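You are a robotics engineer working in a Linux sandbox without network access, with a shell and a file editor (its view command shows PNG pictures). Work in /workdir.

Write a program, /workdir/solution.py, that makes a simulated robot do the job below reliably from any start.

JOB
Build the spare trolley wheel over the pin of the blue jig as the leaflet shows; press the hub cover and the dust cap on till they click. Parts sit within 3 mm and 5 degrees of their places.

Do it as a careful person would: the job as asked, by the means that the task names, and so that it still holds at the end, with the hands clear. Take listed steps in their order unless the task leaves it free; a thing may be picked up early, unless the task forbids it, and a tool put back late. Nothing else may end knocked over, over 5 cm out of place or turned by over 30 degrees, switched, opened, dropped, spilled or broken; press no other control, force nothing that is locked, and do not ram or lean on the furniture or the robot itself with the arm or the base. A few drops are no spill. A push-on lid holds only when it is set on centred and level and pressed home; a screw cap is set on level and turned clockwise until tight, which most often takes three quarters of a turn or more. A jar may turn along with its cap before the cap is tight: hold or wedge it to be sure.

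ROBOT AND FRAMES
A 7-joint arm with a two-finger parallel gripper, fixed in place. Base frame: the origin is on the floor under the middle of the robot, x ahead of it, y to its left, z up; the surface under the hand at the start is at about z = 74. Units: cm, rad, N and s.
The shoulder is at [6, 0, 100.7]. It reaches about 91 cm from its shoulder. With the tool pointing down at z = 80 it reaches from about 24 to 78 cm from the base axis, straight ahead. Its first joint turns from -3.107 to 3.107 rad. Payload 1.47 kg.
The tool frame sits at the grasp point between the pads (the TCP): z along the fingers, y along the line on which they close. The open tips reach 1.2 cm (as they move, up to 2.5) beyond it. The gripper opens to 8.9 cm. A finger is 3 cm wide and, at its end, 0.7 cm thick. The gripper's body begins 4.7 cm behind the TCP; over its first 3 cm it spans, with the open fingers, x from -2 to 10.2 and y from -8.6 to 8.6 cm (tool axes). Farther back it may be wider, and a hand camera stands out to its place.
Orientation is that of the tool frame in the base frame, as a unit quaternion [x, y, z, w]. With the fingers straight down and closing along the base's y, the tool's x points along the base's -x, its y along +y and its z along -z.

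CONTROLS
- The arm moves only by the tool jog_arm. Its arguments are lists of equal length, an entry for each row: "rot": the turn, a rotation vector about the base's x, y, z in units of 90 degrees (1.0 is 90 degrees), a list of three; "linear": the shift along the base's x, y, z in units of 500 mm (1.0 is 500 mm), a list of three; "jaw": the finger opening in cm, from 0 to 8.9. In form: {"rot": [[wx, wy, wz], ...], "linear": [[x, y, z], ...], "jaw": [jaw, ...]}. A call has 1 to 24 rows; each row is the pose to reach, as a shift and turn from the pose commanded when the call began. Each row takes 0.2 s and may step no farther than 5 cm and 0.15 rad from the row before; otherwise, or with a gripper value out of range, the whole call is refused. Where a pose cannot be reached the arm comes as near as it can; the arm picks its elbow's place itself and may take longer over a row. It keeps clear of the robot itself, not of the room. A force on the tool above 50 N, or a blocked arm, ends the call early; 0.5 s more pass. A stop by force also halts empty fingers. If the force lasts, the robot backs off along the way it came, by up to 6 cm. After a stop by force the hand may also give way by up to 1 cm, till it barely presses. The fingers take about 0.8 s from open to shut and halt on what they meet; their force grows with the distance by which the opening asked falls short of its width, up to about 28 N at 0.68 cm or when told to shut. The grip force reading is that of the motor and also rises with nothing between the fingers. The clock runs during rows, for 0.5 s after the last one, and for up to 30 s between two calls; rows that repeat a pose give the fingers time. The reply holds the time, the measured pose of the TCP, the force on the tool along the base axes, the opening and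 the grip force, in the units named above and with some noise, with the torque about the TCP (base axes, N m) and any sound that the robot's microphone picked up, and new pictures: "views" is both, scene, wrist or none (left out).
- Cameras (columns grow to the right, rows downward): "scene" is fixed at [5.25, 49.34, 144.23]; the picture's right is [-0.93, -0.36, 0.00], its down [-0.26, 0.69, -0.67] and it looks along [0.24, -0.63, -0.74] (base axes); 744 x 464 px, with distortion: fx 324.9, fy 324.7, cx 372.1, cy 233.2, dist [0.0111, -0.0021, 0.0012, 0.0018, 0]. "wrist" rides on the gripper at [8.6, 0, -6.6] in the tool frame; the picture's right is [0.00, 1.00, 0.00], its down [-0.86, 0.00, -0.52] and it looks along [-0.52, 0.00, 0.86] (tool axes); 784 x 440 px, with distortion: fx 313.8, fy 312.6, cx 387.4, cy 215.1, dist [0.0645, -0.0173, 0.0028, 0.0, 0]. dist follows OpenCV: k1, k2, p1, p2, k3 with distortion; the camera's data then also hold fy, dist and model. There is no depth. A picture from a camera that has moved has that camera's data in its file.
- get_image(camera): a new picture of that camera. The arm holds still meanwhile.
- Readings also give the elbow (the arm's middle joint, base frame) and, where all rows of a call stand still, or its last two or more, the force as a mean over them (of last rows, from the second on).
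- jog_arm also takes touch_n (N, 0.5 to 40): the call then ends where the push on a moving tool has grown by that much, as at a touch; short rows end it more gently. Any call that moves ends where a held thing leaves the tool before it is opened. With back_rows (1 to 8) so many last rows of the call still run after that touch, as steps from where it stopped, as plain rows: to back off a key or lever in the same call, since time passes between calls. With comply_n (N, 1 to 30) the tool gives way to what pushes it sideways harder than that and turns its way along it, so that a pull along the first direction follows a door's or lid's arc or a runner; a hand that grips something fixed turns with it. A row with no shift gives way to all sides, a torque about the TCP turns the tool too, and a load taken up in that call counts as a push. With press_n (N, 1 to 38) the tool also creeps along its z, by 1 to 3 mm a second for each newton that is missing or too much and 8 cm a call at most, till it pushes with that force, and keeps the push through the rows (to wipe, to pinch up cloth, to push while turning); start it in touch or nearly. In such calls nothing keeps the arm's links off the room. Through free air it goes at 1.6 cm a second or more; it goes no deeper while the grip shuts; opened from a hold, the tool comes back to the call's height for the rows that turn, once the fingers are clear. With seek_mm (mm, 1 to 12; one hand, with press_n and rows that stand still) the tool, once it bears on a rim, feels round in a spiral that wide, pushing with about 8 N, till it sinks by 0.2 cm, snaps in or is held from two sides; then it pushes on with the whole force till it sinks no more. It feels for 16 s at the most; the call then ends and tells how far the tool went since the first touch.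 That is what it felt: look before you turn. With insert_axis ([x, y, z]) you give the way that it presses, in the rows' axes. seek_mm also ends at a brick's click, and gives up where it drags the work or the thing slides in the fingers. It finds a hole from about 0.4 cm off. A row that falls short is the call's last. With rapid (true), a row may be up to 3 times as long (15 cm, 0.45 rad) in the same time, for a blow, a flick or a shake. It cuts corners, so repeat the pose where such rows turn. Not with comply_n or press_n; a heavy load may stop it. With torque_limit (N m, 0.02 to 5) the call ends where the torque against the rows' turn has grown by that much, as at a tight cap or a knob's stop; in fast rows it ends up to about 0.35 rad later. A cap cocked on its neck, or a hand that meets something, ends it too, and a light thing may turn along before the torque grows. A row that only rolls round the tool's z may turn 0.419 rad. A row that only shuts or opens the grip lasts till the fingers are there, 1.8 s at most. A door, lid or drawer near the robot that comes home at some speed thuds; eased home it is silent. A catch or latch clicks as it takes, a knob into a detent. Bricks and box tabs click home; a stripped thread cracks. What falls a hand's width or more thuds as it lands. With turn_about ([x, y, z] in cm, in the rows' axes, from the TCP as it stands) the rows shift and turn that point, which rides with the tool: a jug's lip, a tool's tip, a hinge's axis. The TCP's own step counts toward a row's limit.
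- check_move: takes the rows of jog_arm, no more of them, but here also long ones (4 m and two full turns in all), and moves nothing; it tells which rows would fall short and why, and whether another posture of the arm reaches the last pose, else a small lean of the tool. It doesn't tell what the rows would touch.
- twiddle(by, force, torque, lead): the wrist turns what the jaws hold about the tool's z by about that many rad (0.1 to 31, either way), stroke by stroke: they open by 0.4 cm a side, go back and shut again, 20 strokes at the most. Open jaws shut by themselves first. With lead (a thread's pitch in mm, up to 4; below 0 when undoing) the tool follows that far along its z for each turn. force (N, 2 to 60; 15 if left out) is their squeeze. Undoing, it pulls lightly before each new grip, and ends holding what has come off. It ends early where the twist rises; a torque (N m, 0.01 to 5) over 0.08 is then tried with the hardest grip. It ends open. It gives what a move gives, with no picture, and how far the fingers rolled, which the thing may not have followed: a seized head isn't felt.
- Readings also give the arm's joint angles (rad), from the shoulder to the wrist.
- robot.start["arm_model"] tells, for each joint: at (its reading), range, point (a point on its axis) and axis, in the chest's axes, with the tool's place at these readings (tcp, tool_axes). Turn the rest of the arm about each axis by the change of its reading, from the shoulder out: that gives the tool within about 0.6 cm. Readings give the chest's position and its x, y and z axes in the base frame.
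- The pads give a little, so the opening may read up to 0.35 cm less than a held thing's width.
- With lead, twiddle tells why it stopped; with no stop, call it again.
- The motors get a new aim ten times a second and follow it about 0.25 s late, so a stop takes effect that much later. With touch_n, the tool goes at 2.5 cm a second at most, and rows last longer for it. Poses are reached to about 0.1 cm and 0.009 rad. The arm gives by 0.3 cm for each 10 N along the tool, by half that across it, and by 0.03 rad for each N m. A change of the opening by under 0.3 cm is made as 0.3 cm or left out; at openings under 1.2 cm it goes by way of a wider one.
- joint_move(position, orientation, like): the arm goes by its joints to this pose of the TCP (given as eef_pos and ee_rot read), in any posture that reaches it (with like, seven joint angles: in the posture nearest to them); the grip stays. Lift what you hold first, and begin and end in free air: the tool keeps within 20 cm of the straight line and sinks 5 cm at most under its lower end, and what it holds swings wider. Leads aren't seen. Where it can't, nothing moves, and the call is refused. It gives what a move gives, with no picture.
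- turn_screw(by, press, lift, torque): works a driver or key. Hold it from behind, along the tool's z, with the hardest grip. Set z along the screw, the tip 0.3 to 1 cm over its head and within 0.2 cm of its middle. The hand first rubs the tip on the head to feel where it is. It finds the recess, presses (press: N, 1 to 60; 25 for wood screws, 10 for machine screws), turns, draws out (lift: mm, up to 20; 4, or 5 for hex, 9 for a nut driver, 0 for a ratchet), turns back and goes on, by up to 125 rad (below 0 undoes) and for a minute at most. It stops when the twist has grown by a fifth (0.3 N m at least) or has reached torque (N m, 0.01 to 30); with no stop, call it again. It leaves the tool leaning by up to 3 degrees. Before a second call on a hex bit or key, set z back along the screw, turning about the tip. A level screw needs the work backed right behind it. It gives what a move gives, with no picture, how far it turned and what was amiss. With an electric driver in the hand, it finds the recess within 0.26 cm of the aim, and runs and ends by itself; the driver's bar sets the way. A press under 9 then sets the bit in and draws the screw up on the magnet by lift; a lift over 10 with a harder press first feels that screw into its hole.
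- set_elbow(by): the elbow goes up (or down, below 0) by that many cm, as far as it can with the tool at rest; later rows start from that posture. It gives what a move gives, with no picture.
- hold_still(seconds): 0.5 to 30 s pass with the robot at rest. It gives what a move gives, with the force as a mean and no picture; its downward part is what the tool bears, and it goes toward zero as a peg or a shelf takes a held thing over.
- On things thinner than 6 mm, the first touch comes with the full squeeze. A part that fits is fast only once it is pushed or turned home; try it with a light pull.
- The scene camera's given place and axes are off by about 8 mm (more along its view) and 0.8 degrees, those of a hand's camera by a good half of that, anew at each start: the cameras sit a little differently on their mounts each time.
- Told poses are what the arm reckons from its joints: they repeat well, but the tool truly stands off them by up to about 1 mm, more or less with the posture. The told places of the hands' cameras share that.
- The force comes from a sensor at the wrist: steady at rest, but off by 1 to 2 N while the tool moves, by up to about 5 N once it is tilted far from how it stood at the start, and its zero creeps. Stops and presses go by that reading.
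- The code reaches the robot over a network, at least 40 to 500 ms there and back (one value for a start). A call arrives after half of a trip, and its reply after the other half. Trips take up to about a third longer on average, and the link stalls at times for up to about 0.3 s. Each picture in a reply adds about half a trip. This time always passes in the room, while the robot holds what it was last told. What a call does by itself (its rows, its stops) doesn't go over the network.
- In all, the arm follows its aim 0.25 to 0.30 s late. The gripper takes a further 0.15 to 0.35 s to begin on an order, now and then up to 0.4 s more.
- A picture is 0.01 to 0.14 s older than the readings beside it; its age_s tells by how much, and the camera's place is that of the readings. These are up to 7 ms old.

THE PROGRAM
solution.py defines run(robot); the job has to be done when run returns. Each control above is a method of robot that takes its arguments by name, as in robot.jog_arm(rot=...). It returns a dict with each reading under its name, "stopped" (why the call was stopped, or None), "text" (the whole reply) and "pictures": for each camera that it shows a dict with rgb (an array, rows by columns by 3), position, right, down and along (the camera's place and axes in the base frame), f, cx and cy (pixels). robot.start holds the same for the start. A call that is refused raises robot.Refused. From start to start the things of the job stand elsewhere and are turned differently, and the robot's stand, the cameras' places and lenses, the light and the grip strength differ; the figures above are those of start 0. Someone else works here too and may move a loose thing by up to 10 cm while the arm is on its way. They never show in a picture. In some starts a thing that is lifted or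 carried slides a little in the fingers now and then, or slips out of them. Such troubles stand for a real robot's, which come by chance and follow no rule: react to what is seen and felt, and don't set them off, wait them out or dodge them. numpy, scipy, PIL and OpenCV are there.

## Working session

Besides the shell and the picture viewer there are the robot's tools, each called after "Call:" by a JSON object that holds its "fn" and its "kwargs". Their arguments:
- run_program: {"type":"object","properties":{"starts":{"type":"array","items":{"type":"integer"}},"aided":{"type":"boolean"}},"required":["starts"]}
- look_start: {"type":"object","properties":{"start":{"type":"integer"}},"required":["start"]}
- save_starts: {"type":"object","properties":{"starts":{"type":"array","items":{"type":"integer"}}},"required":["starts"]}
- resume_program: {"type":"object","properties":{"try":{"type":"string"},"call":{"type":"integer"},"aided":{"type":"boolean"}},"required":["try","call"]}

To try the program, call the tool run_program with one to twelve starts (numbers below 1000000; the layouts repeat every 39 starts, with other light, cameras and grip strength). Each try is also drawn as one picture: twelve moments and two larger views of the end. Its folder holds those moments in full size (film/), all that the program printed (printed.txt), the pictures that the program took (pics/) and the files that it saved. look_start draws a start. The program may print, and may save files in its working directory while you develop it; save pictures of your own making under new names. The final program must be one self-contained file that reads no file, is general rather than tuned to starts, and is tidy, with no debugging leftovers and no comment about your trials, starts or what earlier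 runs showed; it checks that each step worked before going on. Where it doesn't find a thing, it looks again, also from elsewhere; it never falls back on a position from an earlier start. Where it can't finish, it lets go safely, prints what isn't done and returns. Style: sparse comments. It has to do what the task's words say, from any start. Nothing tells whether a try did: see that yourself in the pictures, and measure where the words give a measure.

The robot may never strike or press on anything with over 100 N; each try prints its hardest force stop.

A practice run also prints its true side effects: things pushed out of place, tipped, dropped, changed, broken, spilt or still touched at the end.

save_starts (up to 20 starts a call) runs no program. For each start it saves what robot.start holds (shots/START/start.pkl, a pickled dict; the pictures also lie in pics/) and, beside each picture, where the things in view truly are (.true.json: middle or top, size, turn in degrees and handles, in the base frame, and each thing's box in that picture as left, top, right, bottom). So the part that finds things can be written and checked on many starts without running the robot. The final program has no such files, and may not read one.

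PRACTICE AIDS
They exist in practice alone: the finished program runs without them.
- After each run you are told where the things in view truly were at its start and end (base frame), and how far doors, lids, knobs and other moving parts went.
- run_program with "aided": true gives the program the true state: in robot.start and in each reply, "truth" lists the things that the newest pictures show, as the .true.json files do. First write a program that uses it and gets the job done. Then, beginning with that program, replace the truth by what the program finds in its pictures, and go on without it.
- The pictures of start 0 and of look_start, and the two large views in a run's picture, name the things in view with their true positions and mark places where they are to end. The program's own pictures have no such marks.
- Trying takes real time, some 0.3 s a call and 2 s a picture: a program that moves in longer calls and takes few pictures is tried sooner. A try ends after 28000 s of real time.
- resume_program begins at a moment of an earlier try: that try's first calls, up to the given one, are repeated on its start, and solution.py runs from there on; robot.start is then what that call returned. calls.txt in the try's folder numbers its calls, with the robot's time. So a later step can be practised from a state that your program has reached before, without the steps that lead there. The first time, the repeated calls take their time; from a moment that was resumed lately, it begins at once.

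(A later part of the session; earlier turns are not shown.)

Call:
{"fn": "run_program", "kwargs": {"starts": [98,79,130,131,132,133,134,135,136,137,138,139], "aided": true}}

```text
start 98: the program ran to its end; ended at 579 s after 307 calls; force stops 0; side effects: none; picture: runs/020_start98/film.png
truly, at the start (base frame, cm): axle sleeve middle [62.6, -51.7, 77.7], turned -171.0 degrees; ball bearing middle [38.2, -48.5, 74.5], turned 122.0 degrees; spacer tube middle [57.6, -41.7, 75.3], turned -142.0 degrees; hub dish middle [71.8, -19.9, 75.5], turned -84.0 degrees; wheel tyre middle [50.9, -27.3, 75.2], turned -17.0 degrees; ball bearing middle [52.2, -45.6, 74.5], turned 162.0 degrees; hub cover middle [34.1, -35.5, 75.3], turned 42.0 degrees; dust cap middle [45.2, -61.7, 74.6], turned -114.0 degrees; cable carton middle [27.4, -49.7, 74.8], turned -138.0 degrees; flat brown box left side middle [17.0, -50.7, 74.1], turned to 0.0 degrees (shut 90.0, open 0.0); ink carton middle [18.0, -40.0, 74.9], turned -131.0 degrees; flat brown box left back ear middle [23.4, -57.1, 74.1], turned to 0.0 degrees (shut 90.0, open 0.0); flat brown box left front ear middle [10.4, -44.1, 74.1], turned to -0.0 degrees (shut 90.0, open 0.0); flat brown box middle [8.4, -59.3, 74.1], turned -135.0 degrees; flat brown box front wall middle [1.9, -52.8, 74.1], turned to -0.0 degrees (shut 90.0, open 0.0); flat brown box back wall middle [14.8, -65.8, 74.1], turned to -0.0 degrees (shut 90.0, open 0.0)
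truly, at the end (base frame, cm): axle sleeve middle [57.6, -35.0, 77.8], turned -126.0 degrees; wheel tyre middle [57.6, -35.0, 77.1], turned -15.0 degrees; hub cover middle [57.6, -34.9, 78.5], turned 69.0 degrees; dust cap middle [57.6, -34.9, 79.6], turned -90.0 degrees; peg block middle [62.6, -51.7, 75.3], turned -171.0 degrees; wheel leaflet middle [75.2, -60.6, 87.3], turned -136.0 degrees; retaining ring middle [80.0, -12.2, 74.6], turned 45.0 degrees; retaining ring middle [75.2, -6.9, 74.6], turned 45.0 degrees; cable carton middle [27.4, -49.7, 74.8], turned -138.0 degrees; thumb nut middle [89.7, -22.1, 74.8], turned 45.0 degrees
truly, parts that move: flat brown box left side turns from 90 (shut) to 0 (open) degrees: 0 at the start, 0 to 0 on the way, 0 at the end; flat brown box left back ear turns from 90 (shut) to 0 (open) degrees: 0 at the start, 0 to 0 on the way, 0 at the end; flat brown box left front ear turns from 90 (shut) to 0 (open) degrees: -0 at the start, -0 to -0 on the way, -0 at the end; flat brown box front wall turns from 90 (shut) to 0 (open) degrees: -0 at the start, -0 to -0 on the way, -0 at the end; flat brown box back wall turns from 90 (shut) to 0 (open) degrees: -0 at the start, -0 to -0 on the way, -0 at the end; flat brown box left lid wing turns from 90 (shut) to 0 (open) degrees: 0 at the start, 0 to 0 on the way, 0 at the end; flat brown box lid turns from 90 (shut) to 0 (open) degrees: -0 at the start, -0 to -0 on the way, -0 at the end; flat brown box lid flap turns from 90 (shut) to 0 (open) degrees: 0 at the start, 0 to 0 on the way, 0 at the end
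The wheel is built.

start 79: the program ran to its end; ended at 455 s after 293 calls; force stops 0; side effects: none; picture: runs/020_start79/film.png
truly, at the start (base frame, cm): axle sleeve middle [66.5, 1.4, 77.7], turned -103.0 degrees; ball bearing middle [71.6, 27.9, 74.5], turned 74.0 degrees; spacer tube middle [73.1, 16.8, 75.3], turned -177.0 degrees; hub dish middle [69.9, 43.1, 75.5], turned -78.0 degrees; wheel tyre middle [49.7, 39.3, 75.2], turned -82.0 degrees; ball bearing middle [65.3, 12.9, 74.5], turned -167.0 degrees; hub cover middle [44.2, 9.7, 75.3], turned 60.0 degrees; dust cap middle [57.2, 13.4, 74.6], turned -173.0 degrees; retaining ring middle [53.0, 53.3, 74.6], turned 90.0 degrees; retaining ring middle [60.2, 53.0, 74.6], turned 90.0 degrees; retaining ring middle [52.5, 60.5, 74.6], turned 90.0 degrees
truly, at the end (base frame, cm): axle sleeve middle [60.5, 21.0, 77.7], turned -82.0 degrees; wheel tyre middle [60.4, 21.0, 77.1], turned -93.0 degrees; hub cover middle [60.4, 21.0, 78.5], turned 76.0 degrees; dust cap middle [60.4, 21.0, 79.6], turned 142.0 degrees; peg block middle [66.5, 1.4, 75.3], turned -103.0 degrees; wheel leaflet middle [91.4, 21.0, 87.3], turned -90.0 degrees; retaining ring middle [60.2, 53.0, 74.6], turned 90.0 degrees; thumb nut middle [67.2, 53.2, 74.8], turned 90.0 degrees; retaining ring middle [53.0, 53.3, 74.6], turned 90.0 degrees; cable carton middle [49.5, -10.8, 74.8], turned -93.0 degrees; thumb nut middle [74.0, 52.8, 74.8], turned 90.0 degrees
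truly, parts that move: flat brown box left back ear turns from 90 (shut) to 0 (open) degrees: 0 at the start, 0 to 0 on the way, 0 at the end; flat brown box left lid wing turns from 90 (shut) to 0 (open) degrees: 0 at the start, 0 to 0 on the way, 0 at the end; flat brown box left side turns from 90 (shut) to 0 (open) degrees: 0 at the start, 0 to 0 on the way, 0 at the end; flat brown box left front ear turns from 90 (shut) to 0 (open) degrees: -0 at the start, -0 to -0 on the way, -0 at the end; flat brown box lid flap turns from 90 (shut) to 0 (open) degrees: 0 at the start, 0 to 0 on the way, 0 at the end
The wheel is built.

start 130: the program ran to its end; ended at 452 s after 297 calls; force stops 0; side effects: none; picture: runs/020_start130/film.png
truly, at the start (base frame, cm): axle sleeve middle [66.2, -9.5, 77.7], turned -59.0 degrees; ball bearing middle [38.6, 6.8, 74.5], turned 18.0 degrees; spacer tube middle [46.2, 4.4, 75.3], turned -35.0 degrees; hub dish middle [63.5, 26.6, 75.5], turned -120.0 degrees; wheel tyre middle [44.1, 25.1, 75.2], turned 116.0 degrees; ball bearing middle [70.2, 8.4, 74.5], turned 71.0 degrees; hub cover middle [51.6, -11.2, 75.3], turned -18.0 degrees; dust cap middle [63.2, 10.8, 74.6], turned -111.0 degrees; cable carton middle [44.5, -25.8, 74.8], turned -93.0 degrees; ink carton middle [31.0, -25.6, 74.9], turned -86.0 degrees; flat brown box left back ear middle [47.0, -33.8, 74.1], turned to 0.0 degrees (shut 90.0, open 0.0); flat brown box left side middle [37.8, -33.8, 74.1], turned to 0.0 degrees (shut 90.0, open 0.0); peg block middle [66.2, -9.5, 75.3], turned -59.0 degrees; flat brown box left lid wing middle [56.0, -34.9, 74.1], turned to 0.0 degrees (shut 90.0, open 0.0); flat brown box left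 front ear middle [28.6, -33.8, 74.1], turned to -0.0 degrees (shut 90.0, open 0.0)
truly, at the end (base frame, cm): axle sleeve middle [55.5, 6.0, 77.8], turned -15.0 degrees; wheel tyre middle [55.4, 6.1, 77.1], turned 104.0 degrees; hub cover middle [55.4, 6.1, 78.5], turned 18.0 degrees; dust cap middle [55.4, 6.1, 79.6], turned -117.0 degrees; peg block middle [66.2, -9.5, 75.3], turned -59.0 degrees; wheel leaflet middle [85.4, 2.1, 87.3], turned -92.0 degrees; retaining ring middle [55.2, 38.0, 74.6], turned 90.0 degrees; thumb nut middle [62.2, 38.2, 74.8], turned 90.0 degrees; retaining ring middle [48.0, 38.3, 74.6], turned 90.0 degrees; cable carton middle [44.5, -25.8, 74.8], turned -93.0 degrees; thumb nut middle [69.0, 37.8, 74.8], turned 90.0 degrees
truly, parts that move: flat brown box left back ear turns from 90 (shut) to 0 (open) degrees: 0 at the start, 0 to 0 on the way, 0 at the end; flat brown box left side turns from 90 (shut) to 0 (open) degrees: 0 at the start, 0 to 0 on the way, 0 at the end; flat brown box left lid wing turns from 90 (shut) to 0 (open) degrees: 0 at the start, 0 to 0 on the way, 0 at the end; flat brown box left front ear turns from 90 (shut) to 0 (open) degrees: -0 at the start, -0 to -0 on the way, -0 at the end; flat brown box lid flap turns from 90 (shut) to 0 (open) degrees: 0 at the start, 0 to 0 on the way, 0 at the end; flat brown box lid turns from 90 (shut) to 0 (open) degrees: -0 at the start, -0 to -0 on the way, -0 at the end
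The wheel is built.

start 131: the program ran to its end; ended at 443 s after 280 calls; force stops 0; side effects: none; picture: runs/020_start131/film.png
truly, at the start (base frame, cm): axle sleeve middle [59.0, 8.9, 77.7], turned -86.0 degrees; ball bearing middle [42.6, 15.7, 74.5], turned 174.0 degrees; spacer tube middle [63.4, 14.9, 75.3], turned 78.0 degrees; hub dish middle [67.2, 35.8, 75.5], turned 95.0 degrees; wheel tyre middle [51.6, 38.3, 75.2], turned -91.0 degrees; ball bearing middle [64.1, 26.6, 74.5], turned 87.0 degrees; hub cover middle [46.5, 2.9, 75.3], turned 18.0 degrees; dust cap middle [68.6, -1.9, 74.6], turned -86.0 degrees; cable carton middle [44.5, -10.8, 74.8], turned -93.0 degrees; peg block middle [59.0, 8.9, 75.3], turned -86.0 degrees; ink carton middle [31.0, -10.6, 74.9], turned -86.0 degrees; flat brown box left back ear middle [47.0, -18.8, 74.1], turned to 0.0 degrees (shut 90.0, open 0.0); flat brown box left side middle [37.8, -18.8, 74.1], turned to 0.0 degrees (shut 90.0, open 0.0); flat brown box left lid wing middle [56.0, -19.9, 74.1], turned to 0.0 degrees (shut 90.0, open 0.0); flat brown box left front ear middle [28.6, -18.8, 74.1], turned to -0.0 degrees (shut 90.0, open 0.0)
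truly, at the end (base frame, cm): axle sleeve middle [55.5, 21.0, 77.7], turned -71.0 degrees; wheel tyre middle [55.4, 20.9, 77.1], turned -96.0 degrees; ball bearing middle [55.5, 21.0, 79.3], turned 106.0 degrees; hub cover middle [55.4, 20.9, 78.5], turned 49.0 degrees; dust cap middle [55.4, 20.9, 79.6], turned -64.0 degrees; peg block middle [59.0, 8.9, 75.3], turned -86.0 degrees; wheel leaflet middle [86.1, 22.8, 87.3], turned -90.0 degrees; retaining ring middle [55.2, 53.0, 74.6], turned 90.0 degrees; thumb nut middle [62.2, 53.2, 74.8], turned 90.0 degrees; retaining ring middle [48.0, 53.3, 74.6], turned 90.0 degrees; cable carton middle [44.5, -10.8, 74.8], turned -93.0 degrees; thumb nut middle [69.0, 52.8, 74.8], turned 90.0 degrees
truly, parts that move: flat brown box left back ear turns from 90 (shut) to 0 (open) degrees: 0 at the start, 0 to 0 on the way, 0 at the end; flat brown box left side turns from 90 (shut) to 0 (open) degrees: 0 at the start, 0 to 0 on the way, 0 at the end; flat brown box left lid wing turns from 90 (shut) to 0 (open) degrees: 0 at the start, 0 to 0 on the way, 0 at the end; flat brown box left front ear turns from 90 (shut) to 0 (open) degrees: -0 at the start, -0 to -0 on the way, -0 at the end; flat brown box lid turns from 90 (shut) to 0 (open) degrees: -0 at the start, -0 to -0 on the way, -0 at the end; flat brown box back wall turns from 90 (shut) to 0 (open) degrees: -0 at the start, -0 to -0 on the way, -0 at the end; flat brown box lid flap turns from 90 (shut) to 0 (open) degrees: 0 at the start, 0 to 0 on the way, 0 at the end
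The wheel is built.

start 132: the program ran to its end; ended at 389 s after 271 calls; force stops 1, the hardest at 50 N; side effects: none; picture: runs/020_start132/film.png
truly, at the start (base frame, cm): axle sleeve middle [66.7, 8.6, 77.7], turned -85.0 degrees; ball bearing middle [60.3, 16.0, 74.5], turned 144.0 degrees; spacer tube middle [70.1, 23.3, 75.3], turned 158.0 degrees; hub dish middle [57.2, 46.4, 75.5], turned 40.0 degrees; wheel tyre middle [39.0, 27.0, 75.2], turned -29.0 degrees; ball bearing middle [68.7, -3.0, 74.5], turned 165.0 degrees; hub cover middle [46.6, 9.5, 75.3], turned -163.0 degrees; dust cap middle [57.6, 0.5, 74.6], turned -96.0 degrees; cable carton middle [44.5, -5.8, 74.8], turned -93.0 degrees; peg block middle [66.7, 8.6, 75.3], turned -85.0 degrees; flat brown box left back ear middle [47.0, -13.8, 74.1], turned to 0.0 degrees (shut 90.0, open 0.0); flat brown box left lid wing middle [56.0, -14.9, 74.1], turned to 0.0 degrees (shut 90.0, open 0.0); flat brown box left side middle [37.8, -13.8, 74.1], turned to 0.0 degrees (shut 90.0, open 0.0); ink carton middle [31.0, -5.6, 74.9], turned -86.0 degrees; flat brown box lid middle [55.7, -26.0, 74.1], turned to -0.0 degrees (shut 90.0, open 0.0); flat brown box back wall middle [47.0, -26.0, 74.1], turned to -0.0 degrees (shut 90.0, open 0.0)
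truly, at the end (base frame, cm): axle sleeve middle [55.5, 26.0, 77.8], turned -41.0 degrees; wheel tyre middle [55.4, 26.0, 77.1], turned -34.0 degrees; hub cover middle [55.4, 26.0, 78.5], turned -141.0 degrees; dust cap middle [55.4, 26.0, 79.6], turned -69.0 degrees; peg block middle [66.7, 8.6, 75.3], turned -85.0 degrees; wheel leaflet middle [86.3, 28.0, 87.3], turned -88.0 degrees; retaining ring middle [55.2, 58.0, 74.6], turned 90.0 degrees; thumb nut middle [62.2, 58.2, 74.8], turned 90.0 degrees; retaining ring middle [48.0, 58.3, 74.6], turned 90.0 degrees; cable carton middle [44.5, -5.8, 74.8], turned -93.0 degrees; thumb nut middle [69.0, 57.8, 74.8], turned 90.0 degrees
truly, parts that move: flat brown box left back ear turns from 90 (shut) to 0 (open) degrees: 0 at the start, 0 to 0 on the way, 0 at the end; flat brown box left lid wing turns from 90 (shut) to 0 (open) degrees: 0 at the start, 0 to 0 on the way, 0 at the end; flat brown box left side turns from 90 (shut) to 0 (open) degrees: 0 at the start, 0 to 0 on the way, 0 at the end; flat brown box lid turns from 90 (shut) to 0 (open) degrees: -0 at the start, -0 to -0 on the way, -0 at the end; flat brown box back wall turns from 90 (shut) to 0 (open) degrees: -0 at the start, -0 to -0 on the way, -0 at the end; flat brown box lid flap turns from 90 (shut) to 0 (open) degrees: 0 at the start, 0 to 0 on the way, 0 at the end; flat brown box left front ear turns from 90 (shut) to 0 (open) degrees: -0 at the start, -0 to -0 on the way, -0 at the end
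The wheel is built.

start 133: the program ran to its end; ended at 442 s after 302 calls; force stops 0; side effects: none; picture: runs/020_start133/film.png
truly, at the start (base frame, cm): axle sleeve middle [68.6, 10.9, 77.7], turned -104.0 degrees; ball bearing middle [59.2, 2.0, 74.5], turned -139.0 degrees; spacer tube middle [52.6, 13.6, 75.3], turned 18.0 degrees; hub dish middle [67.9, 35.9, 75.5], turned -179.0 degrees; wheel tyre middle [53.8, 38.5, 75.2], turned -78.0 degrees; ball bearing middle [68.7, 23.5, 74.5], turned -58.0 degrees; hub cover middle [40.2, 15.6, 75.3], turned -117.0 degrees; dust cap middle [77.1, -0.2, 74.6], turned 108.0 degrees; cable carton middle [44.5, -5.8, 74.8], turned -93.0 degrees; ink carton middle [31.0, -5.6, 74.9], turned -86.0 degrees; peg block middle [68.6, 10.9, 75.3], turned -104.0 degrees
truly, at the end (base frame, cm): axle sleeve middle [55.5, 26.0, 77.8], turned -84.0 degrees; wheel tyre middle [55.4, 26.0, 77.1], turned -64.0 degrees; hub cover middle [55.4, 26.0, 78.5], turned -84.0 degrees; dust cap middle [55.4, 26.0, 79.6], turned 136.0 degrees; peg block middle [68.6, 10.9, 75.3], turned -104.0 degrees; wheel leaflet middle [86.4, 26.0, 87.3], turned -90.0 degrees; retaining ring middle [55.2, 58.0, 74.6], turned 90.0 degrees; thumb nut middle [62.2, 58.2, 74.8], turned 90.0 degrees; retaining ring middle [48.0, 58.3, 74.6], turned 90.0 degrees; cable carton middle [44.5, -5.8, 74.8], turned -93.0 degrees; thumb nut middle [69.0, 57.8, 74.8], turned 90.0 degrees
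truly, parts that move: flat brown box left lid wing turns from 90 (shut) to 0 (open) degrees: 0 at the start, 0 to 0 on the way, 0 at the end; flat brown box left back ear turns from 90 (shut) to 0 (open) degrees: 0 at the start, 0 to 0 on the way, 0 at the end; flat brown box left side turns from 90 (shut) to 0 (open) degrees: 0 at the start, 0 to 0 on the way, 0 at the end; flat brown box left front ear turns from 90 (shut) to 0 (open) degrees: -0 at the start, -0 to -0 on the way, -0 at the end; flat brown box lid flap turns from 90 (shut) to 0 (open) degrees: 0 at the start, 0 to 0 on the way, 0 at the end; flat brown box lid turns from 90 (shut) to 0 (open) degrees: -0 at the start, -0 to -0 on the way, -0 at the end
The wheel is built.

start 134: the program ran to its end; ended at 491 s after 286 calls; force stops 0; side effects: none; picture: runs/020_start134/film.png
truly, at the start (base frame, cm): axle sleeve middle [76.7, -1.7, 77.7], turned -109.0 degrees; ball bearing middle [53.4, 9.3, 74.5], turned 140.0 degrees; spacer tube middle [78.1, -11.0, 75.3], turned -63.0 degrees; hub dish middle [70.5, 23.0, 75.5], turned 57.0 degrees; wheel tyre middle [49.4, 25.5, 75.2], turned 48.0 degrees; ball bearing middle [67.0, -9.9, 74.5], turned -77.0 degrees; hub cover middle [49.6, -6.8, 75.3], turned -162.0 degrees; dust cap middle [67.9, 6.8, 74.6], turned 136.0 degrees; retaining ring middle [53.0, 38.3, 74.6], turned 90.0 degrees; retaining ring middle [52.5, 45.5, 74.6], turned 90.0 degrees; retaining ring middle [60.2, 38.0, 74.6], turned 90.0 degrees; retaining ring middle [59.8, 45.3, 74.6], turned 90.0 degrees; thumb nut middle [67.2, 38.2, 74.8], turned 90.0 degrees
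truly, at the end (base frame, cm): axle sleeve middle [60.5, 6.0, 77.7], turned -72.0 degrees; wheel tyre middle [60.4, 5.9, 77.1], turned 32.0 degrees; hub cover middle [60.4, 5.9, 78.5], turned -138.0 degrees; dust cap middle [60.4, 5.9, 79.6], turned 90.0 degrees; peg block middle [76.7, -1.7, 75.3], turned -109.0 degrees; wheel leaflet middle [91.4, 6.0, 87.3], turned -90.0 degrees; retaining ring middle [60.2, 38.0, 74.6], turned 90.0 degrees; thumb nut middle [67.2, 38.2, 74.8], turned 90.0 degrees; retaining ring middle [53.0, 38.3, 74.6], turned 90.0 degrees; cable carton middle [49.5, -25.8, 74.8], turned -93.0 degrees; thumb nut middle [74.0, 37.8, 74.8], turned 90.0 degrees
truly, parts that move: flat brown box left back ear turns from 90 (shut) to 0 (open) degrees: 0 at the start, 0 to 0 on the way, 0 at the end; flat brown box left lid wing turns from 90 (shut) to 0 (open) degrees: 0 at the start, 0 to 0 on the way, 0 at the end; flat brown box left side turns from 90 (shut) to 0 (open) degrees: 0 at the start, 0 to 0 on the way, 0 at the end; flat brown box left front ear turns from 90 (shut) to 0 (open) degrees: -0 at the start, -0 to -0 on the way, -0 at the end; flat brown box lid flap turns from 90 (shut) to 0 (open) degrees: 0 at the start, 0 to 0 on the way, 0 at the end; flat brown box lid turns from 90 (shut) to 0 (open) degrees: -0 at the start, -0 to -0 on the way, -0 at the end; flat brown box back wall turns from 90 (shut) to 0 (open) degrees: -0 at the start, -0 to -0 on the way, -0 at the end
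The wheel is built.

start 135: the program ran to its end; ended at 459 s after 295 calls; force stops 0; side effects: none; picture: runs/020_start135/film.png
truly, at the start (base frame, cm): axle sleeve middle [68.9, 10.1, 77.7], turned -58.0 degrees; ball bearing middle [56.9, -0.9, 74.5], turned 13.0 degrees; spacer tube middle [55.3, 30.7, 75.3], turned 51.0 degrees; hub dish middle [57.4, 42.0, 75.5], turned 57.0 degrees; wheel tyre middle [39.6, 35.8, 75.2], turned 141.0 degrees; ball bearing middle [35.2, 19.4, 74.5], turned -76.0 degrees; hub cover middle [52.9, 11.0, 75.3], turned -148.0 degrees; dust cap middle [67.3, 21.8, 74.6], turned 153.0 degrees; cable carton middle [44.5, -10.8, 74.8], turned -93.0 degrees; flat brown box left back ear middle [47.0, -18.8, 74.1], turned to 0.0 degrees (shut 90.0, open 0.0); flat brown box left side middle [37.8, -18.8, 74.1], turned to 0.0 degrees (shut 90.0, open 0.0); flat brown box left lid wing middle [56.0, -19.9, 74.1], turned to 0.0 degrees (shut 90.0, open 0.0); ink carton middle [31.0, -10.6, 74.9], turned -86.0 degrees; flat brown box left front ear middle [28.6, -18.8, 74.1], turned to -0.0 degrees (shut 90.0, open 0.0); flat brown box back wall middle [47.0, -31.0, 74.1], turned to -0.0 degrees (shut 90.0, open 0.0); flat brown box lid middle [55.7, -31.0, 74.1], turned to -0.0 degrees (shut 90.0, open 0.0)
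truly, at the end (base frame, cm): axle sleeve middle [55.5, 21.0, 77.8], turned -21.0 degrees; wheel tyre middle [55.4, 21.0, 77.1], turned 120.0 degrees; ball bearing middle [55.5, 21.0, 79.4], turned -66.0 degrees; hub cover middle [55.4, 21.0, 78.5], turned -135.0 degrees; dust cap middle [55.4, 21.0, 79.6], turned 157.0 degrees; peg block middle [68.9, 10.1, 75.3], turned -58.0 degrees; wheel leaflet middle [87.0, 20.4, 87.3], turned -89.0 degrees; retaining ring middle [55.2, 53.0, 74.6], turned 90.0 degrees; thumb nut middle [62.2, 53.2, 74.8], turned 90.0 degrees; retaining ring middle [48.0, 53.3, 74.6], turned 90.0 degrees; cable carton middle [44.5, -10.8, 74.8], turned -93.0 degrees; thumb nut middle [69.0, 52.8, 74.8], turned 90.0 degrees
truly, parts that move: flat brown box left back ear turns from 90 (shut) to 0 (open) degrees: 0 at the start, 0 to 0 on the way, 0 at the end; flat brown box left side turns from 90 (shut) to 0 (open) degrees: 0 at the start, 0 to 0 on the way, 0 at the end; flat brown box left lid wing turns from 90 (shut) to 0 (open) degrees: 0 at the start, 0 to 0 on the way, 0 at the end; flat brown box left front ear turns from 90 (shut) to 0 (open) degrees: -0 at the start, -0 to -0 on the way, -0 at the end; flat brown box back wall turns from 90 (shut) to 0 (open) degrees: -0 at the start, -0 to -0 on the way, -0 at the end; flat brown box lid turns from 90 (shut) to 0 (open) degrees: -0 at the start, -0 to -0 on the way, -0 at the end; flat brown box lid flap turns from 90 (shut) to 0 (open) degrees: 0 at the start, 0 to 0 on the way, 0 at the end
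The wheel is built.

start 136: the program ran to its end; ended at 413 s after 272 calls; force stops 0; side effects: none; picture: runs/020_start136/film.png
truly, at the start (base frame, cm): axle sleeve middle [76.5, 8.2, 77.7], turned -96.0 degrees; ball bearing middle [77.9, 44.6, 74.5], turned 11.0 degrees; spacer tube middle [70.5, 20.5, 75.3], turned 19.0 degrees; hub dish middle [72.0, 34.1, 75.5], turned 81.0 degrees; wheel tyre middle [47.6, 42.2, 75.2], turned -12.0 degrees; ball bearing middle [59.3, 19.0, 74.5], turned -125.0 degrees; hub cover middle [53.0, 4.0, 75.3], turned 134.0 degrees; dust cap middle [66.0, 2.9, 74.6], turned 165.0 degrees
truly, at the end (base frame, cm): axle sleeve middle [65.5, 21.0, 77.7], turned -59.0 degrees; ball bearing middle [65.5, 21.0, 79.4], turned 33.0 degrees; wheel tyre middle [65.4, 21.0, 77.1], turned -36.0 degrees; hub cover middle [65.4, 21.0, 78.5], turned 151.0 degrees; dust cap middle [65.4, 21.0, 79.6], turned -176.0 degrees; peg block middle [76.5, 8.2, 75.3], turned -96.0 degrees; wheel leaflet middle [95.7, 20.3, 87.3], turned -93.0 degrees; retaining ring middle [65.2, 53.0, 74.6], turned 90.0 degrees; thumb nut middle [72.2, 53.2, 74.8], turned 90.0 degrees; retaining ring middle [58.0, 53.3, 74.6], turned 90.0 degrees; cable carton middle [54.5, -10.8, 74.8], turned -93.0 degrees; thumb nut middle [79.0, 52.8, 74.8], turned 90.0 degrees
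truly, parts that move: flat brown box left back ear turns from 90 (shut) to 0 (open) degrees: 0 at the start, 0 to 0 on the way, 0 at the end; flat brown box left lid wing turns from 90 (shut) to 0 (open) degrees: 0 at the start, 0 to 0 on the way, 0 at the end; flat brown box left side turns from 90 (shut) to 0 (open) degrees: 0 at the start, 0 to 0 on the way, 0 at the end; flat brown box left front ear turns from 90 (shut) to 0 (open) degrees: -0 at the start, -0 to -0 on the way, -0 at the end; flat brown box lid flap turns from 90 (shut) to 0 (open) degrees: 0 at the start, 0 to 0 on the way, 0 at the end; flat brown box back wall turns from 90 (shut) to 0 (open) degrees: -0 at the start, -0 to -0 on the way, -0 at the end; flat brown box lid turns from 90 (shut) to 0 (open) degrees: -0 at the start, -0 to -0 on the way, -0 at the end
The wheel is built.

start 137: the program ran to its end; ended at 444 s after 294 calls; force stops 0; side effects: none; picture: runs/020_start137/film.png
truly, at the start (base frame, cm): axle sleeve middle [62.6, -51.7, 77.7], turned -171.0 degrees; ball bearing middle [38.2, -48.5, 74.5], turned 122.0 degrees; spacer tube middle [57.6, -41.7, 75.3], turned -142.0 degrees; hub dish middle [71.8, -19.9, 75.5], turned -84.0 degrees; wheel tyre middle [50.9, -27.3, 75.2], turned -17.0 degrees; ball bearing middle [52.2, -45.6, 74.5], turned 162.0 degrees; hub cover middle [34.1, -35.5, 75.3], turned 42.0 degrees; dust cap middle [45.2, -61.7, 74.6], turned -114.0 degrees
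truly, at the end (base frame, cm): axle sleeve middle [57.6, -35.0, 77.7], turned -148.0 degrees; wheel tyre middle [57.6, -34.9, 77.1], turned -15.0 degrees; hub cover middle [57.6, -35.0, 78.5], turned 70.0 degrees; dust cap middle [57.6, -35.0, 79.6], turned -88.0 degrees; peg block middle [62.6, -51.7, 75.3], turned -171.0 degrees; wheel leaflet middle [75.2, -60.6, 87.3], turned -136.0 degrees; retaining ring middle [80.0, -12.2, 74.6], turned 45.0 degrees; thumb nut middle [85.1, -17.0, 74.8], turned 45.0 degrees; retaining ring middle [75.2, -6.9, 74.6], turned 45.0 degrees; cable carton middle [27.4, -49.7, 74.8], turned -138.0 degrees; thumb nut middle [89.7, -22.1, 74.8], turned 45.0 degrees
truly, parts that move: flat brown box left back ear turns from 90 (shut) to 0 (open) degrees: 0 at the start, 0 to 0 on the way, 0 at the end; flat brown box left lid wing turns from 90 (shut) to 0 (open) degrees: 0 at the start, 0 to 0 on the way, 0 at the end; flat brown box left side turns from 90 (shut) to 0 (open) degrees: 0 at the start, 0 to 0 on the way, 0 at the end; flat brown box left front ear turns from 90 (shut) to 0 (open) degrees: -0 at the start, -0 to -0 on the way, -0 at the end; flat brown box lid turns from 90 (shut) to 0 (open) degrees: -0 at the start, -0 to -0 on the way, -0 at the end; flat brown box front wall turns from 90 (shut) to 0 (open) degrees: -0 at the start, -0 to -0 on the way, -0 at the end; flat brown box inner wall turns from 90 (shut) to 0 (open) degrees: -0 at the start, -0 to -0 on the way, -0 at the end; flat brown box back wall turns from 90 (shut) to 0 (open) degrees: -0 at the start, -0 to -0 on the way, -0 at the end
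The wheel is built.

start 138: the program ran to its end; ended at 453 s after 300 calls; force stops 1, the hardest at 55 N; side effects: none; picture: runs/020_start138/film.png
truly, at the start (base frame, cm): axle sleeve middle [70.6, 21.6, 77.7], turned -97.0 degrees; ball bearing middle [62.7, 12.4, 74.5], turned 142.0 degrees; spacer tube middle [56.0, 1.8, 75.3], turned -87.0 degrees; hub dish middle [63.7, 34.8, 75.5], turned 107.0 degrees; wheel tyre middle [45.8, 39.1, 75.2], turned -115.0 degrees; ball bearing middle [63.6, 5.5, 74.5], turned -85.0 degrees; hub cover middle [43.8, 11.3, 75.3], turned 157.0 degrees; dust cap middle [47.3, 25.6, 74.6], turned 90.0 degrees
truly, at the end (base frame, cm): axle sleeve middle [55.4, 21.0, 77.7], turned -81.0 degrees; wheel tyre middle [55.4, 21.0, 77.1], turned -132.0 degrees; ball bearing middle [55.4, 21.0, 79.3], turned -39.0 degrees; hub cover middle [55.4, 21.0, 78.5], turned 167.0 degrees; dust cap middle [55.4, 21.0, 79.6], turned 125.0 degrees; peg block middle [70.6, 21.6, 75.3], turned -97.0 degrees; wheel leaflet middle [86.5, 24.3, 87.3], turned -91.0 degrees; retaining ring middle [55.2, 53.0, 74.6], turned 90.0 degrees; thumb nut middle [62.2, 53.2, 74.8], turned 90.0 degrees; retaining ring middle [48.0, 53.3, 74.6], turned 90.0 degrees; cable carton middle [44.5, -10.8, 74.8], turned -93.0 degrees; thumb nut middle [69.0, 52.8, 74.8], turned 90.0 degrees
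truly, parts that move: flat brown box left back ear turns from 90 (shut) to 0 (open) degrees: 0 at the start, 0 to 0 on the way, 0 at the end; flat brown box left lid wing turns from 90 (shut) to 0 (open) degrees: 0 at the start, 0 to 0 on the way, 0 at the end; flat brown box left side turns from 90 (shut) to 0 (open) degrees: 0 at the start, 0 to 0 on the way, 0 at the end; flat brown box left front ear turns from 90 (shut) to 0 (open) degrees: -0 at the start, -0 to -0 on the way, -0 at the end; flat brown box lid turns from 90 (shut) to 0 (open) degrees: -0 at the start, -0 to -0 on the way, -0 at the end; flat brown box lid flap turns from 90 (shut) to 0 (open) degrees: 0 at the start, 0 to 0 on the way, 0 at the end; flat brown box back wall turns from 90 (shut) to 0 (open) degrees: -0 at the start, -0 to -0 on the way, -0 at the end
The wheel is built.

start 139: the program ran to its end; ended at 414 s after 270 calls; force stops 0; side effects: none; picture: runs/020_start139/film.png
truly, at the start (base frame, cm): axle sleeve middle [68.6, -8.5, 77.7], turned -104.0 degrees; ball bearing middle [62.5, 32.0, 74.5], turned -158.0 degrees; spacer tube middle [74.4, -20.9, 75.3], turned 154.0 degrees; hub dish middle [64.2, 19.0, 75.5], turned 82.0 degrees; wheel tyre middle [49.2, 28.2, 75.2], turned 90.0 degrees; ball bearing middle [58.7, -2.8, 74.5], turned -31.0 degrees; hub cover middle [52.7, -13.3, 75.3], turned 59.0 degrees; dust cap middle [49.2, 8.7, 74.6], turned -77.0 degrees; retaining ring middle [53.0, 38.3, 74.6], turned 90.0 degrees; retaining ring middle [60.2, 38.0, 74.6], turned 90.0 degrees; retaining ring middle [52.5, 45.5, 74.6], turned 90.0 degrees; retaining ring middle [59.8, 45.3, 74.6], turned 90.0 degrees; thumb nut middle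 [67.2, 38.2, 74.8], turned 90.0 degrees
truly, at the end (base frame, cm): axle sleeve middle [60.5, 6.0, 77.7], turned -65.0 degrees; wheel tyre middle [60.4, 6.0, 77.1], turned 71.0 degrees; ball bearing middle [60.4, 6.0, 79.4], turned 109.0 degrees; hub cover middle [60.4, 6.0, 78.5], turned 89.0 degrees; dust cap middle [60.4, 6.0, 79.6], turned -54.0 degrees; peg block middle [68.6, -8.5, 75.3], turned -104.0 degrees; wheel leaflet middle [91.4, 8.9, 87.3], turned -90.0 degrees; retaining ring middle [60.2, 38.0, 74.6], turned 90.0 degrees; thumb nut middle [67.2, 38.2, 74.8], turned 90.0 degrees; retaining ring middle [53.0, 38.3, 74.6], turned 90.0 degrees; cable carton middle [49.5, -25.8, 74.8], turned -93.0 degrees; thumb nut middle [74.0, 37.8, 74.8], turned 90.0 degrees
truly, parts that move: flat brown box left lid wing turns from 90 (shut) to 0 (open) degrees: 0 at the start, 0 to 0 on the way, 0 at the end; flat brown box left back ear turns from 90 (shut) to 0 (open) degrees: 0 at the start, 0 to 0 on the way, 0 at the end; flat brown box left side turns from 90 (shut) to 0 (open) degrees: 0 at the start, 0 to 0 on the way, 0 at the end; flat brown box left front ear turns from 90 (shut) to 0 (open) degrees: -0 at the start, -0 to -0 on the way, -0 at the end; flat brown box lid flap turns from 90 (shut) to 0 (open) degrees: 0 at the start, 0 to 0 on the way, 0 at the end; flat brown box lid turns from 90 (shut) to 0 (open) degrees: -0 at the start, -0 to -0 on the way, -0 at the end; flat brown box back wall turns from 90 (shut) to 0 (open) degrees: -0 at the start, -0 to -0 on the way, -0 at the end
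The wheel is built.
```

```bash
cd /workdir && cp solution.py sol_v3.py; python ev2.py 020; python sm.py 020 | cut -c1-10,50-520 | head -5; for r in 020_start132 020_start138; do grep -B6 -A3 "stops so far" runs/$r/log.txt | cut -c1-200; done
```

```text
tart130 T451.6 bear:hover0.01 | bear:try1 | dish:room cap@146 >> ok
tart131 T442.8 bear:hover0.35 | dish:SLIP [67.27 35.8 76.67]@127 | dish:try1 | bear:hover0.37 >> ok
tart132 T388.9 bear:STOP@230 | bear:STOP@231 | bear:STOP@232 | bear:STOP@233 | cap:STOP@235 | cap:STOP@236 | cap:STOP@238 | cap:STOP@239 | cap:STOP@240 | cap:STOP@242 | cap:STOP@243 | cap:STOP@244 | cap:STOP@245 | cap:STOP@246 | cap:STOP@247 | cap:STOP@249 | cap:STOP@250 | cap:STOP@251 | cap:STOP@252 | cap:STOP@253 | cap:STOP@254 | cap:STOP@255 | cap:STOP@256 | cap:STOP@257 | cap:STOP@259 | cap:STOP@260 | cap:STOP@261 | cap:STOP@262 | cap:STOP@263 | cap:STOP@264 | cap:STOP@265 | cap:STOP@266 | cap:STOP@267 | cap:STOP@268 | cap:STOP@270 | cap:STOP@271 >> ok
tart133 T442.0 tyre:SLIP [53.88 38.52 76.12]@152 | tyre:try1 | cap:try1 >> ok
tart134 T490.5 spac:room cap@111 >> ok
tart135 T458.6 bear:hover0.02 | bear:try1 | spac:room cover@123 >> ok
tart136 T412.5 spac:hover0.06 | spac:try1 >> ok
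tart137 T444.2 spac:room tyre@111 | dish:hover0.06 | dish:try1 >> ok
tart138 T452.5 spac:hover0.01 | spac:try1 | dish:room cap@152 | bear:STOP@258 | bear:STOP@259 | bear:STOP@260 | bear:STOP@261 | cap:STOP@263 | cap:STOP@264 | cap:STOP@266 | cap:STOP@267 | cap:STOP@268 | cap:STOP@270 | cap:STOP@271 | cap:STOP@272 | cap:STOP@273 | cap:STOP@274 | cap:STOP@275 | cap:STOP@277 | cap:STOP@278 | cap:STOP@279 | cap:STOP@280 | cap:STOP@281 | cap:STOP@282 | cap:STOP@283 | cap:STOP@284 | cap:STOP@285 | cap:STOP@287 | cap:STOP@288 | cap:STOP@289 | cap:STOP@290 | cap:STOP@291 | cap:STOP@292 | cap:STOP@293 | cap:STOP@294 | cap:STOP@295 | cap:STOP@296 | cap:STOP@297 | cap:STOP@299 | cap:STOP@300 >> ok
tart139 T414.2  >> ok
tart79 T455.0 dish:room cap@145 >> ok
tart98 T579.0 slee:hover0.37 | spac:room tyre@129 >> ok
020_start1  | slee: L0 l-0.03 i-0.33m.65 | bear: L0 | bear1: L0 l4.92 i3.3m.84 pT0.06/4.74 i0.05m.73 | spac: L0 l1.02 i0.94m.70 | dish: L0 l0.05 i-0.01m.72 room cap L0 | tyre: L0 l0.82 i0.76m.67 | cove: L0 l2.25 i2.2m.63 snap pT2.2/26.26 i2.13m.67 | bear: L0 l4.6 i4.59m.88 pT3.73/30.37 i3.7m.85 | cap : L0 l4.48 i3.92m.83 snap pT3.53/20.48 i3.77m.87
  >> The w
020_start1.21]  | slee: L0 l0.03 i0.08m.81 | bear: L0 l4.94 i4.85m.43 pT0.12/12.02 i0.03m.42 | spac: L0 l0.99 i0.9m.58 | dish: L1 SLIP [67.27 35.8  76.67] | dish1: L1 l-0.02 i-0.0m.59 | tyre: L0 l0.75 i0.71m.54 | cove: L0 l2.76 i2.01m.39 snap pT2.14/30.27 i2.12m.41 | bear: L0 l4.65 i4.45m.37 pT3.72/24.69 i3.85m.44 | cap : L0 l4.47 i3.96m.79 snap pT3.68/17.86 i3.83m.78
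  >> The w
020_start1 | slee: L0 l0.03 i-0.02m.64 | bear: L0 l5.04 i4.89m.81 pT0.0/3.64 i-0.04m.72 | spac: L0 l0.98 i0.86m.69 | dish: L1 l0.02 i-0.03m.75 | tyre: L0 l0.78 i0.75m.67 | cove: L0 l2.21 i2.05m.54 snap pT2.05/24.84 i2.12m.64 | bear: L0 l5.0 i4.94m.83 pT3.67/7.62 i3.58m.84 | cap : L0 l3.86 i3.86m.87 snap stops so far: 1 pT3.67/19.28 i3.77m.84
    224 324.5 [55.54 26.07 83.64] F [-0.3  0.4  0.2] w 1.68 stopped in row 6: the force on the tool changed by as much as was asked; the commanded pose now lies on the row's line, as far along as the 
    225 325.9 [55.49 26.06 83.63] F [-1.75 -0.63  4.78] w 1.68
    226 327.8 [55.5  26.09 83.42] F [-1.39 -0.49  7.27] w 1.68
    227 329.8 [55.4  26.05 82.94] F [-0.79 -0.12  4.97] w 1.68
    228 331.8 [55.53 26.1  82.94] F [-1.07 -1.37 10.49] w 1.68
    229 333.8 [55.57 26.11 82.92] F [-2.32 -0.74 14.2 ] w 1.68
    230 335.4 [55.33 26.   82.39] F [-1.  -0.6  1.7] w 1.68 stops so far: 1, the hardest at 50 N stopped in row 6: the force on the tool passed its limit at 50 N (the readings are from after the stop)
    231 336.7 [55.47 26.08 82.37] F [-4.12 -1.67  7.62] w 1.68 stops so far: 1, the hardest at 50 N
pressed True 3.67 [-4.12 -1.67  7.62]
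    232 337.9 [55.52 26.   85.9 ] F [-0.1 -0.1 -0.3] w 1.68 stops so far: 1, the hardest at 50 N
    233 339.4 [55.56 26.07 86.91] F [ 0.1  0.  -0.3] w 8.87 stops so far: 1, the hardest at 50 N
  picture 45
inspect bearing [55.53 26.05 78.78] ax [ 0.5 -0. ] m 0.84 level 3.58 ('TRUE', ([55.5, 26.0, 79.3], 0, -145.0))
STEP cap 0
    235 342.1 [57.76  0.64 86.91] F [ 0.1  0.3 -0.3] w 8.87 stops so far: 1, the hardest at 50 N
    236 342.9 [57.79  0.48 86.37] F [-0.6 -0.1 -0.1] w 8.87 stops so far: 1, the hardest at 50 N
  picture 46
close 0.71 cap [57.72  0.53 74.  ] ax [0. 0.] m 0.75
    238 344.5 [57.8  0.5 86.9] F [-0.3  0.2 -0.5] w 6.68 stops so far: 1, the hardest at 50 N
    239 345.2 [57.8  0.5 86.9] F [-0.2  0.1 -0.5] w 6.68 stops so far: 1, the hardest at 50 N
    240 346.4 [57.73  0.51 78.96] F [-0.1 -0.1 -0.1] w 6.68 stops so far: 1, the hardest at 50 N
  picture 47
hover cap [57.71  0.53 74.01] ax [ 0. -0.] m 0.71 lean 0.00 ('TRUE', ([57.6, 0.5, 74.6], 0, -96.0))
    242 347.3 [57.72  0.5  79.  ] F [0.  0.1 0. ] w 6.68 stops so far: 1, the hardest at 50 N
    243 349.3 [57.74  0.53 76.34] F [-0.4 -0.2 -0.4] w 6.68 stops so far: 1, the hardest at 50 N
    244 351.0 [57.74  0.54 76.36] F [-0.31 -0.18 -0.23] w 5.03 stops so far: 1, the hardest at 50 N
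    245 352.2 [57.78  0.54 78.4 ] F [-0.2  0.1 -0.3] w 5.03 stops so far: 1, the hardest at 50 N
    246 353.4 [57.73  0.55 85.22] F [-0.3  0.1 -1. ] w 5.03 stops so far: 1, the hardest at 50 N
    247 355.8 [52.47 24.42 85.25] F [-0.4 -0.2 -0.6] w 5.03 stops so far: 1, the hardest at 50 N
  picture 48
sight cap [52.42 24.44 82.86] ax [-0.3 -0.2] m 0.00 | cap [52.38 24.4  82.83] ax [-0.   0.5] m 0.68 [52.38 24.41 83.49] ('TRUE', ([52.3, 24.4, 83.5], 0, -69.0))
    249 357.1 [55.6  26.11 85.3 ] F [-0.4  0.3 -0.3] w 5.03 stops so far: 1, the hardest at 50 N
    250 359.5 [55.61 26.08 82.82] F [-0.3  0.  -0.3] w 5.03 stops so far: 1, the hardest at 50 N
    251 360.3 [55.61 26.08 82.86] F [-0.3 -0.2 -0.3] w 5.03 stops so far: 1, the hardest at 50 N
    252 361.0 [55.53 26.08 82.88] F [ 0.  -0.1 -0.1] w 5.03 stops so far: 1, the hardest at 50 N
    253 361.8 [55.53 26.08 82.88] F [ 0.  -0.1 -0.1] w 5.03 stops so far: 1, the hardest at 50 N
    254 365.1 [55.61 26.05 81.44] F [ 0.  -0.2  0.1] w 5.03 stops so far: 1, the hardest at 50 N stopped in row 14: the force on the tool changed by as much as was asked; the commanded pose now lies o
lowered to 3.86
    255 366.3 [55.61 26.05 81.44] F [ 0.   -0.21 -0.2 ] w 6.15 stops so far: 1, the hardest at 50 N
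    256 367.7 [55.51 26.07 86.03] F [-0.2 -0.1 -0.4] w 6.15 stops so far: 1, the hardest at 50 N
    257 369.0 [55.49 26.03 87.05] F [-0.3  0.2 -0.5] w 8.87 stops so far: 1, the hardest at 50 N
  picture 49
inspect cap [55.55 26.05 79.06] ax [0.1 0.3] m 0.87 level 3.86 ('TRUE', ([55.5, 26.0, 79.7], 0, -69.0))
    259 370.8 [55.48 26.02 87.03] F [-0.3  0.2 -0.5] w 2.4 stops so far: 1, the hardest at 50 N
    260 372.8 [55.46 26.02 83.64] F [-0.4  0.1 -0.2] w 2.4 stops so far: 1, the hardest at 50 N
    261 373.8 [55.47 26.02 83.66] F [-0.36 -0.01 -0.19] w 2.4 stops so far: 1, the hardest at 50 N
    262 375.6 [55.5  26.07 82.8 ] F [-0.1 -0.2  0.7] w 2.4 stops so far: 1, the hardest at 50 N stopped in row 6: the force on the tool changed by as much as was asked; the commanded pose now lies on 
    263 377.0 [55.58 26.08 82.82] F [-1.31  0.4   4.81] w 2.4 stops so far: 1, the hardest at 50 N
    264 379.0 [55.58 26.1  82.8 ] F [-3.44 -0.98 11.21] w 2.4 stops so far: 1, the hardest at 50 N
    265 380.9 [55.57 26.11 82.79] F [-3.82 -1.48 15.45] w 2.45 stops so far: 1, the hardest at 50 N
    266 382.9 [55.51 26.08 82.68] F [-4.14 -1.93 19.28] w 2.45 heard: snap stops so far: 1, the hardest at 50 N
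pressed True 3.67 [-4.14 -1.93 19.28]
    267 384.3 [55.3  25.86 86.06] F [-0.2  0.  -0.3] w 2.4 stops so far: 1, the hardest at 50 N
    268 385.6 [55.5  26.01 86.99] F [-0.2 -0.3 -0.6] w 8.87 stops so far: 1, the hardest at 50 N
  picture 50
inspect cap [55.54 26.04 78.97] ax [-0.2  0.1] m 0.84 level 3.77 ('TRUE', ([55.4, 26.0, 79.6], 0, -69.0))
    270 386.6 [55.49 26.01 86.98] F [-0.17 -0.29 -0.55] w 8.87 stops so far: 1, the hardest at 50 N
    271 388.9 [55.54 26.02 99.03] F [ 0.   0.1 -0.3] w 8.87 stops so far: 1, the hardest at 50 N
    252 382.1 [55.59 20.95 83.67] F [-0.1 -0.2  0.9] w 1.68 stopped in row 5: the force on the tool changed by as much as was asked; the commanded pose now lies on the row's line, as far along as the 
    253 383.6 [55.59 20.97 83.66] F [-0.38 -0.6   4.87] w 1.68
    254 385.6 [55.67 20.99 83.46] F [-0.38 -1.25  7.58] w 1.68
    255 387.7 [55.66 21.04 83.28] F [-1.61 -0.55 10.15] w 1.68
    256 389.8 [55.67 21.04 83.26] F [-2.35 -1.62 15.26] w 1.68
    257 391.9 [55.68 21.03 83.07] F [-3.5  -2.04 18.51] w 1.68
    258 393.7 [55.48 20.88 82.42] F [-0.7 -0.6  1.7] w 1.68 stops so far: 1, the hardest at 55 N stopped in row 6: the force on the tool passed its limit at 55 N (the readings are from after the stop)
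    259 395.1 [55.61 20.94 82.43] F [-3.04 -2.45  8.27] w 1.68 stops so far: 1, the hardest at 55 N
pressed True 3.73 [-3.04 -2.45  8.27]
    260 396.4 [55.55 20.99 85.94] F [ 0.1 -0.4  0.3] w 1.68 stops so far: 1, the hardest at 55 N
    261 398.0 [55.58 20.99 87.  ] F [ 0.1 -0.1  0.3] w 8.88 stops so far: 1, the hardest at 55 N
  picture 51
inspect bearing [55.57 20.98 78.75] ax [ 1.7 -0. ] m 0.65 level 3.55 ('TRUE', ([55.6, 21.0, 79.3], 0, -39.0))
STEP cap 0
    263 400.5 [44.45 26.04 86.97] F [-0.4 -0.4  0.2] w 8.88 stops so far: 1, the hardest at 55 N
    264 401.4 [44.49 26.04 86.39] F [0.1 0.  0.5] w 8.88 stops so far: 1, the hardest at 55 N
  picture 52
close 0.71 cap [44.42 26.02 74.  ] ax [0. 0.] m 0.71
    266 403.2 [44.49 26.04 86.93] F [ 0.1 -0.4  0.5] w 6.67 stops so far: 1, the hardest at 55 N
    267 404.1 [44.49 26.04 86.93] F [ 0.  -0.3  0.6] w 6.67 stops so far: 1, the hardest at 55 N
    268 405.4 [44.44 26.1  78.97] F [ 0.3 -0.3  0.4] w 6.67 stops so far: 1, the hardest at 55 N
  picture 53
hover cap [44.43 26.01 73.99] ax [ 0. -0.] m 0.68 lean 0.00 ('TRUE', ([44.3, 26.0, 74.6], 0, 90.0))
    270 406.5 [44.44 26.09 79.02] F [ 0.2 -0.4  0.4] w 6.67 stops so far: 1, the hardest at 55 N
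    271 408.6 [44.41 26.04 76.29] F [-0.2 -0.2  0.2] w 6.67 stops so far: 1, the hardest at 55 N
    272 410.6 [44.41 26.04 76.33] F [-0.14 -0.1   0.15] w 5.02 stops so far: 1, the hardest at 55 N
    273 411.9 [44.48 26.05 78.37] F [ 0.  -0.2  0. ] w 5.02 stops so far: 1, the hardest at 55 N
    274 413.1 [44.41 26.03 85.22] F [ 0.  -0.3  0.1] w 5.02 stops so far: 1, the hardest at 55 N
    275 415.0 [52.36 19.63 85.25] F [ 0.2 -0.2  0.5] w 5.02 stops so far: 1, the hardest at 55 N
  picture 54
sight cap [52.41 19.59 82.94] ax [-0.1  0.1] m 0.00 | cap [52.31 19.56 82.87] ax [0.3 0.6] m 0.68 [52.31 19.57 83.53] ('TRUE', ([52.2, 19.6, 83.5], 0, 124.0))
    277 416.5 [55.71 21.03 85.32] F [ 0.2 -0.2  0.3] w 5.02 stops so far: 1, the hardest at 55 N
    278 419.0 [55.69 21.03 82.9 ] F [ 0.1 -0.2  0.5] w 5.02 stops so far: 1, the hardest at 55 N
    279 419.9 [55.59 20.95 82.94] F [-0.1 -0.2  0.2] w 5.02 stops so far: 1, the hardest at 55 N
    280 420.8 [55.71 21.06 82.95] F [ 0.2 -0.1  0.2] w 5.02 stops so far: 1, the hardest at 55 N
    281 421.7 [55.58 20.94 82.94] F [ 0.1 -0.4  0.1] w 5.02 stops so far: 1, the hardest at 55 N
    282 425.5 [55.6  21.   81.44] F [ 0.1 -0.1  1.1] w 5.02 stops so far: 1, the hardest at 55 N stopped in row 16: the force on the tool changed by as much as was asked; the commanded pose now lies o
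lowered to 3.84
    283 427.0 [55.6  21.   81.44] F [ 0.13 -0.06  0.46] w 6.24 stops so far: 1, the hardest at 55 N
    284 428.4 [55.57 21.01 85.95] F [ 0.  -0.1  0.3] w 6.24 stops so far: 1, the hardest at 55 N
    285 429.9 [55.52 20.98 87.02] F [ 0.4 -0.2  0.3] w 8.88 stops so far: 1, the hardest at 55 N
  picture 55
inspect cap [55.6  20.99 79.03] ax [0.1 0.4] m 0.88 level 3.83 ('TRUE', ([55.5, 21.0, 79.7], 0, 125.0))
    287 432.1 [55.52 20.98 87.01] F [ 0.2 -0.2  0.3] w 2.44 stops so far: 1, the hardest at 55 N
    288 434.1 [55.57 20.98 83.62] F [-0.1 -0.1  0.3] w 2.44 stops so far: 1, the hardest at 55 N
    289 435.2 [55.55 20.98 83.6 ] F [0.2  0.19 0.44] w 2.44 stops so far: 1, the hardest at 55 N
    290 437.0 [55.6  20.99 82.87] F [ 0.3 -0.3  0.6] w 2.44 stops so far: 1, the hardest at 55 N stopped in row 5: the force on the tool changed by as much as was asked; the commanded pose now lies on
    291 438.4 [55.6  20.99 82.86] F [0.16 0.28 4.57] w 2.44 stops so far: 1, the hardest at 55 N
    292 440.5 [55.65 21.01 82.84] F [-1.77 -0.89 11.03] w 2.44 stops so far: 1, the hardest at 55 N
    293 442.6 [55.64 21.02 82.83] F [-1.75 -1.46 14.97] w 2.48 stops so far: 1, the hardest at 55 N
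    294 445.2 [55.7  20.99 82.74] F [-2.25 -1.59 18.31] w 2.01 heard: snap stops so far: 1, the hardest at 55 N
pressed True 3.73 [-2.25 -1.59 18.31]
    295 446.4 [55.29 20.86 84.69] F [-0.1 -0.1  0.3] w 2.41 stops so far: 1, the hardest at 55 N stopped in row 3: the held thing left the tool; the commanded pose is now the measured one
    296 447.3 [55.28 20.83 86.02] F [-0.1 -0.3  0.2] w 2.38 stops so far: 1, the hardest at 55 N
    297 448.8 [55.51 20.99 86.98] F [-0.1 -0.2  0.3] w 8.88 stops so far: 1, the hardest at 55 N
  picture 56
inspect cap [55.51 20.99 79.03] ax [-0.1  0.1] m 0.84 level 3.83 ('TRUE', ([55.4, 21.0, 79.6], 0, 125.0))
    299 450.0 [55.51 20.98 86.97] F [-0.01 -0.03  0.34] w 8.88 stops so far: 1, the hardest at 55 N
    300 452.5 [55.54 20.99 99.  ] F [-0.1 -0.3  0.1] w 8.88 stops so far: 1, the hardest at 55 N
```

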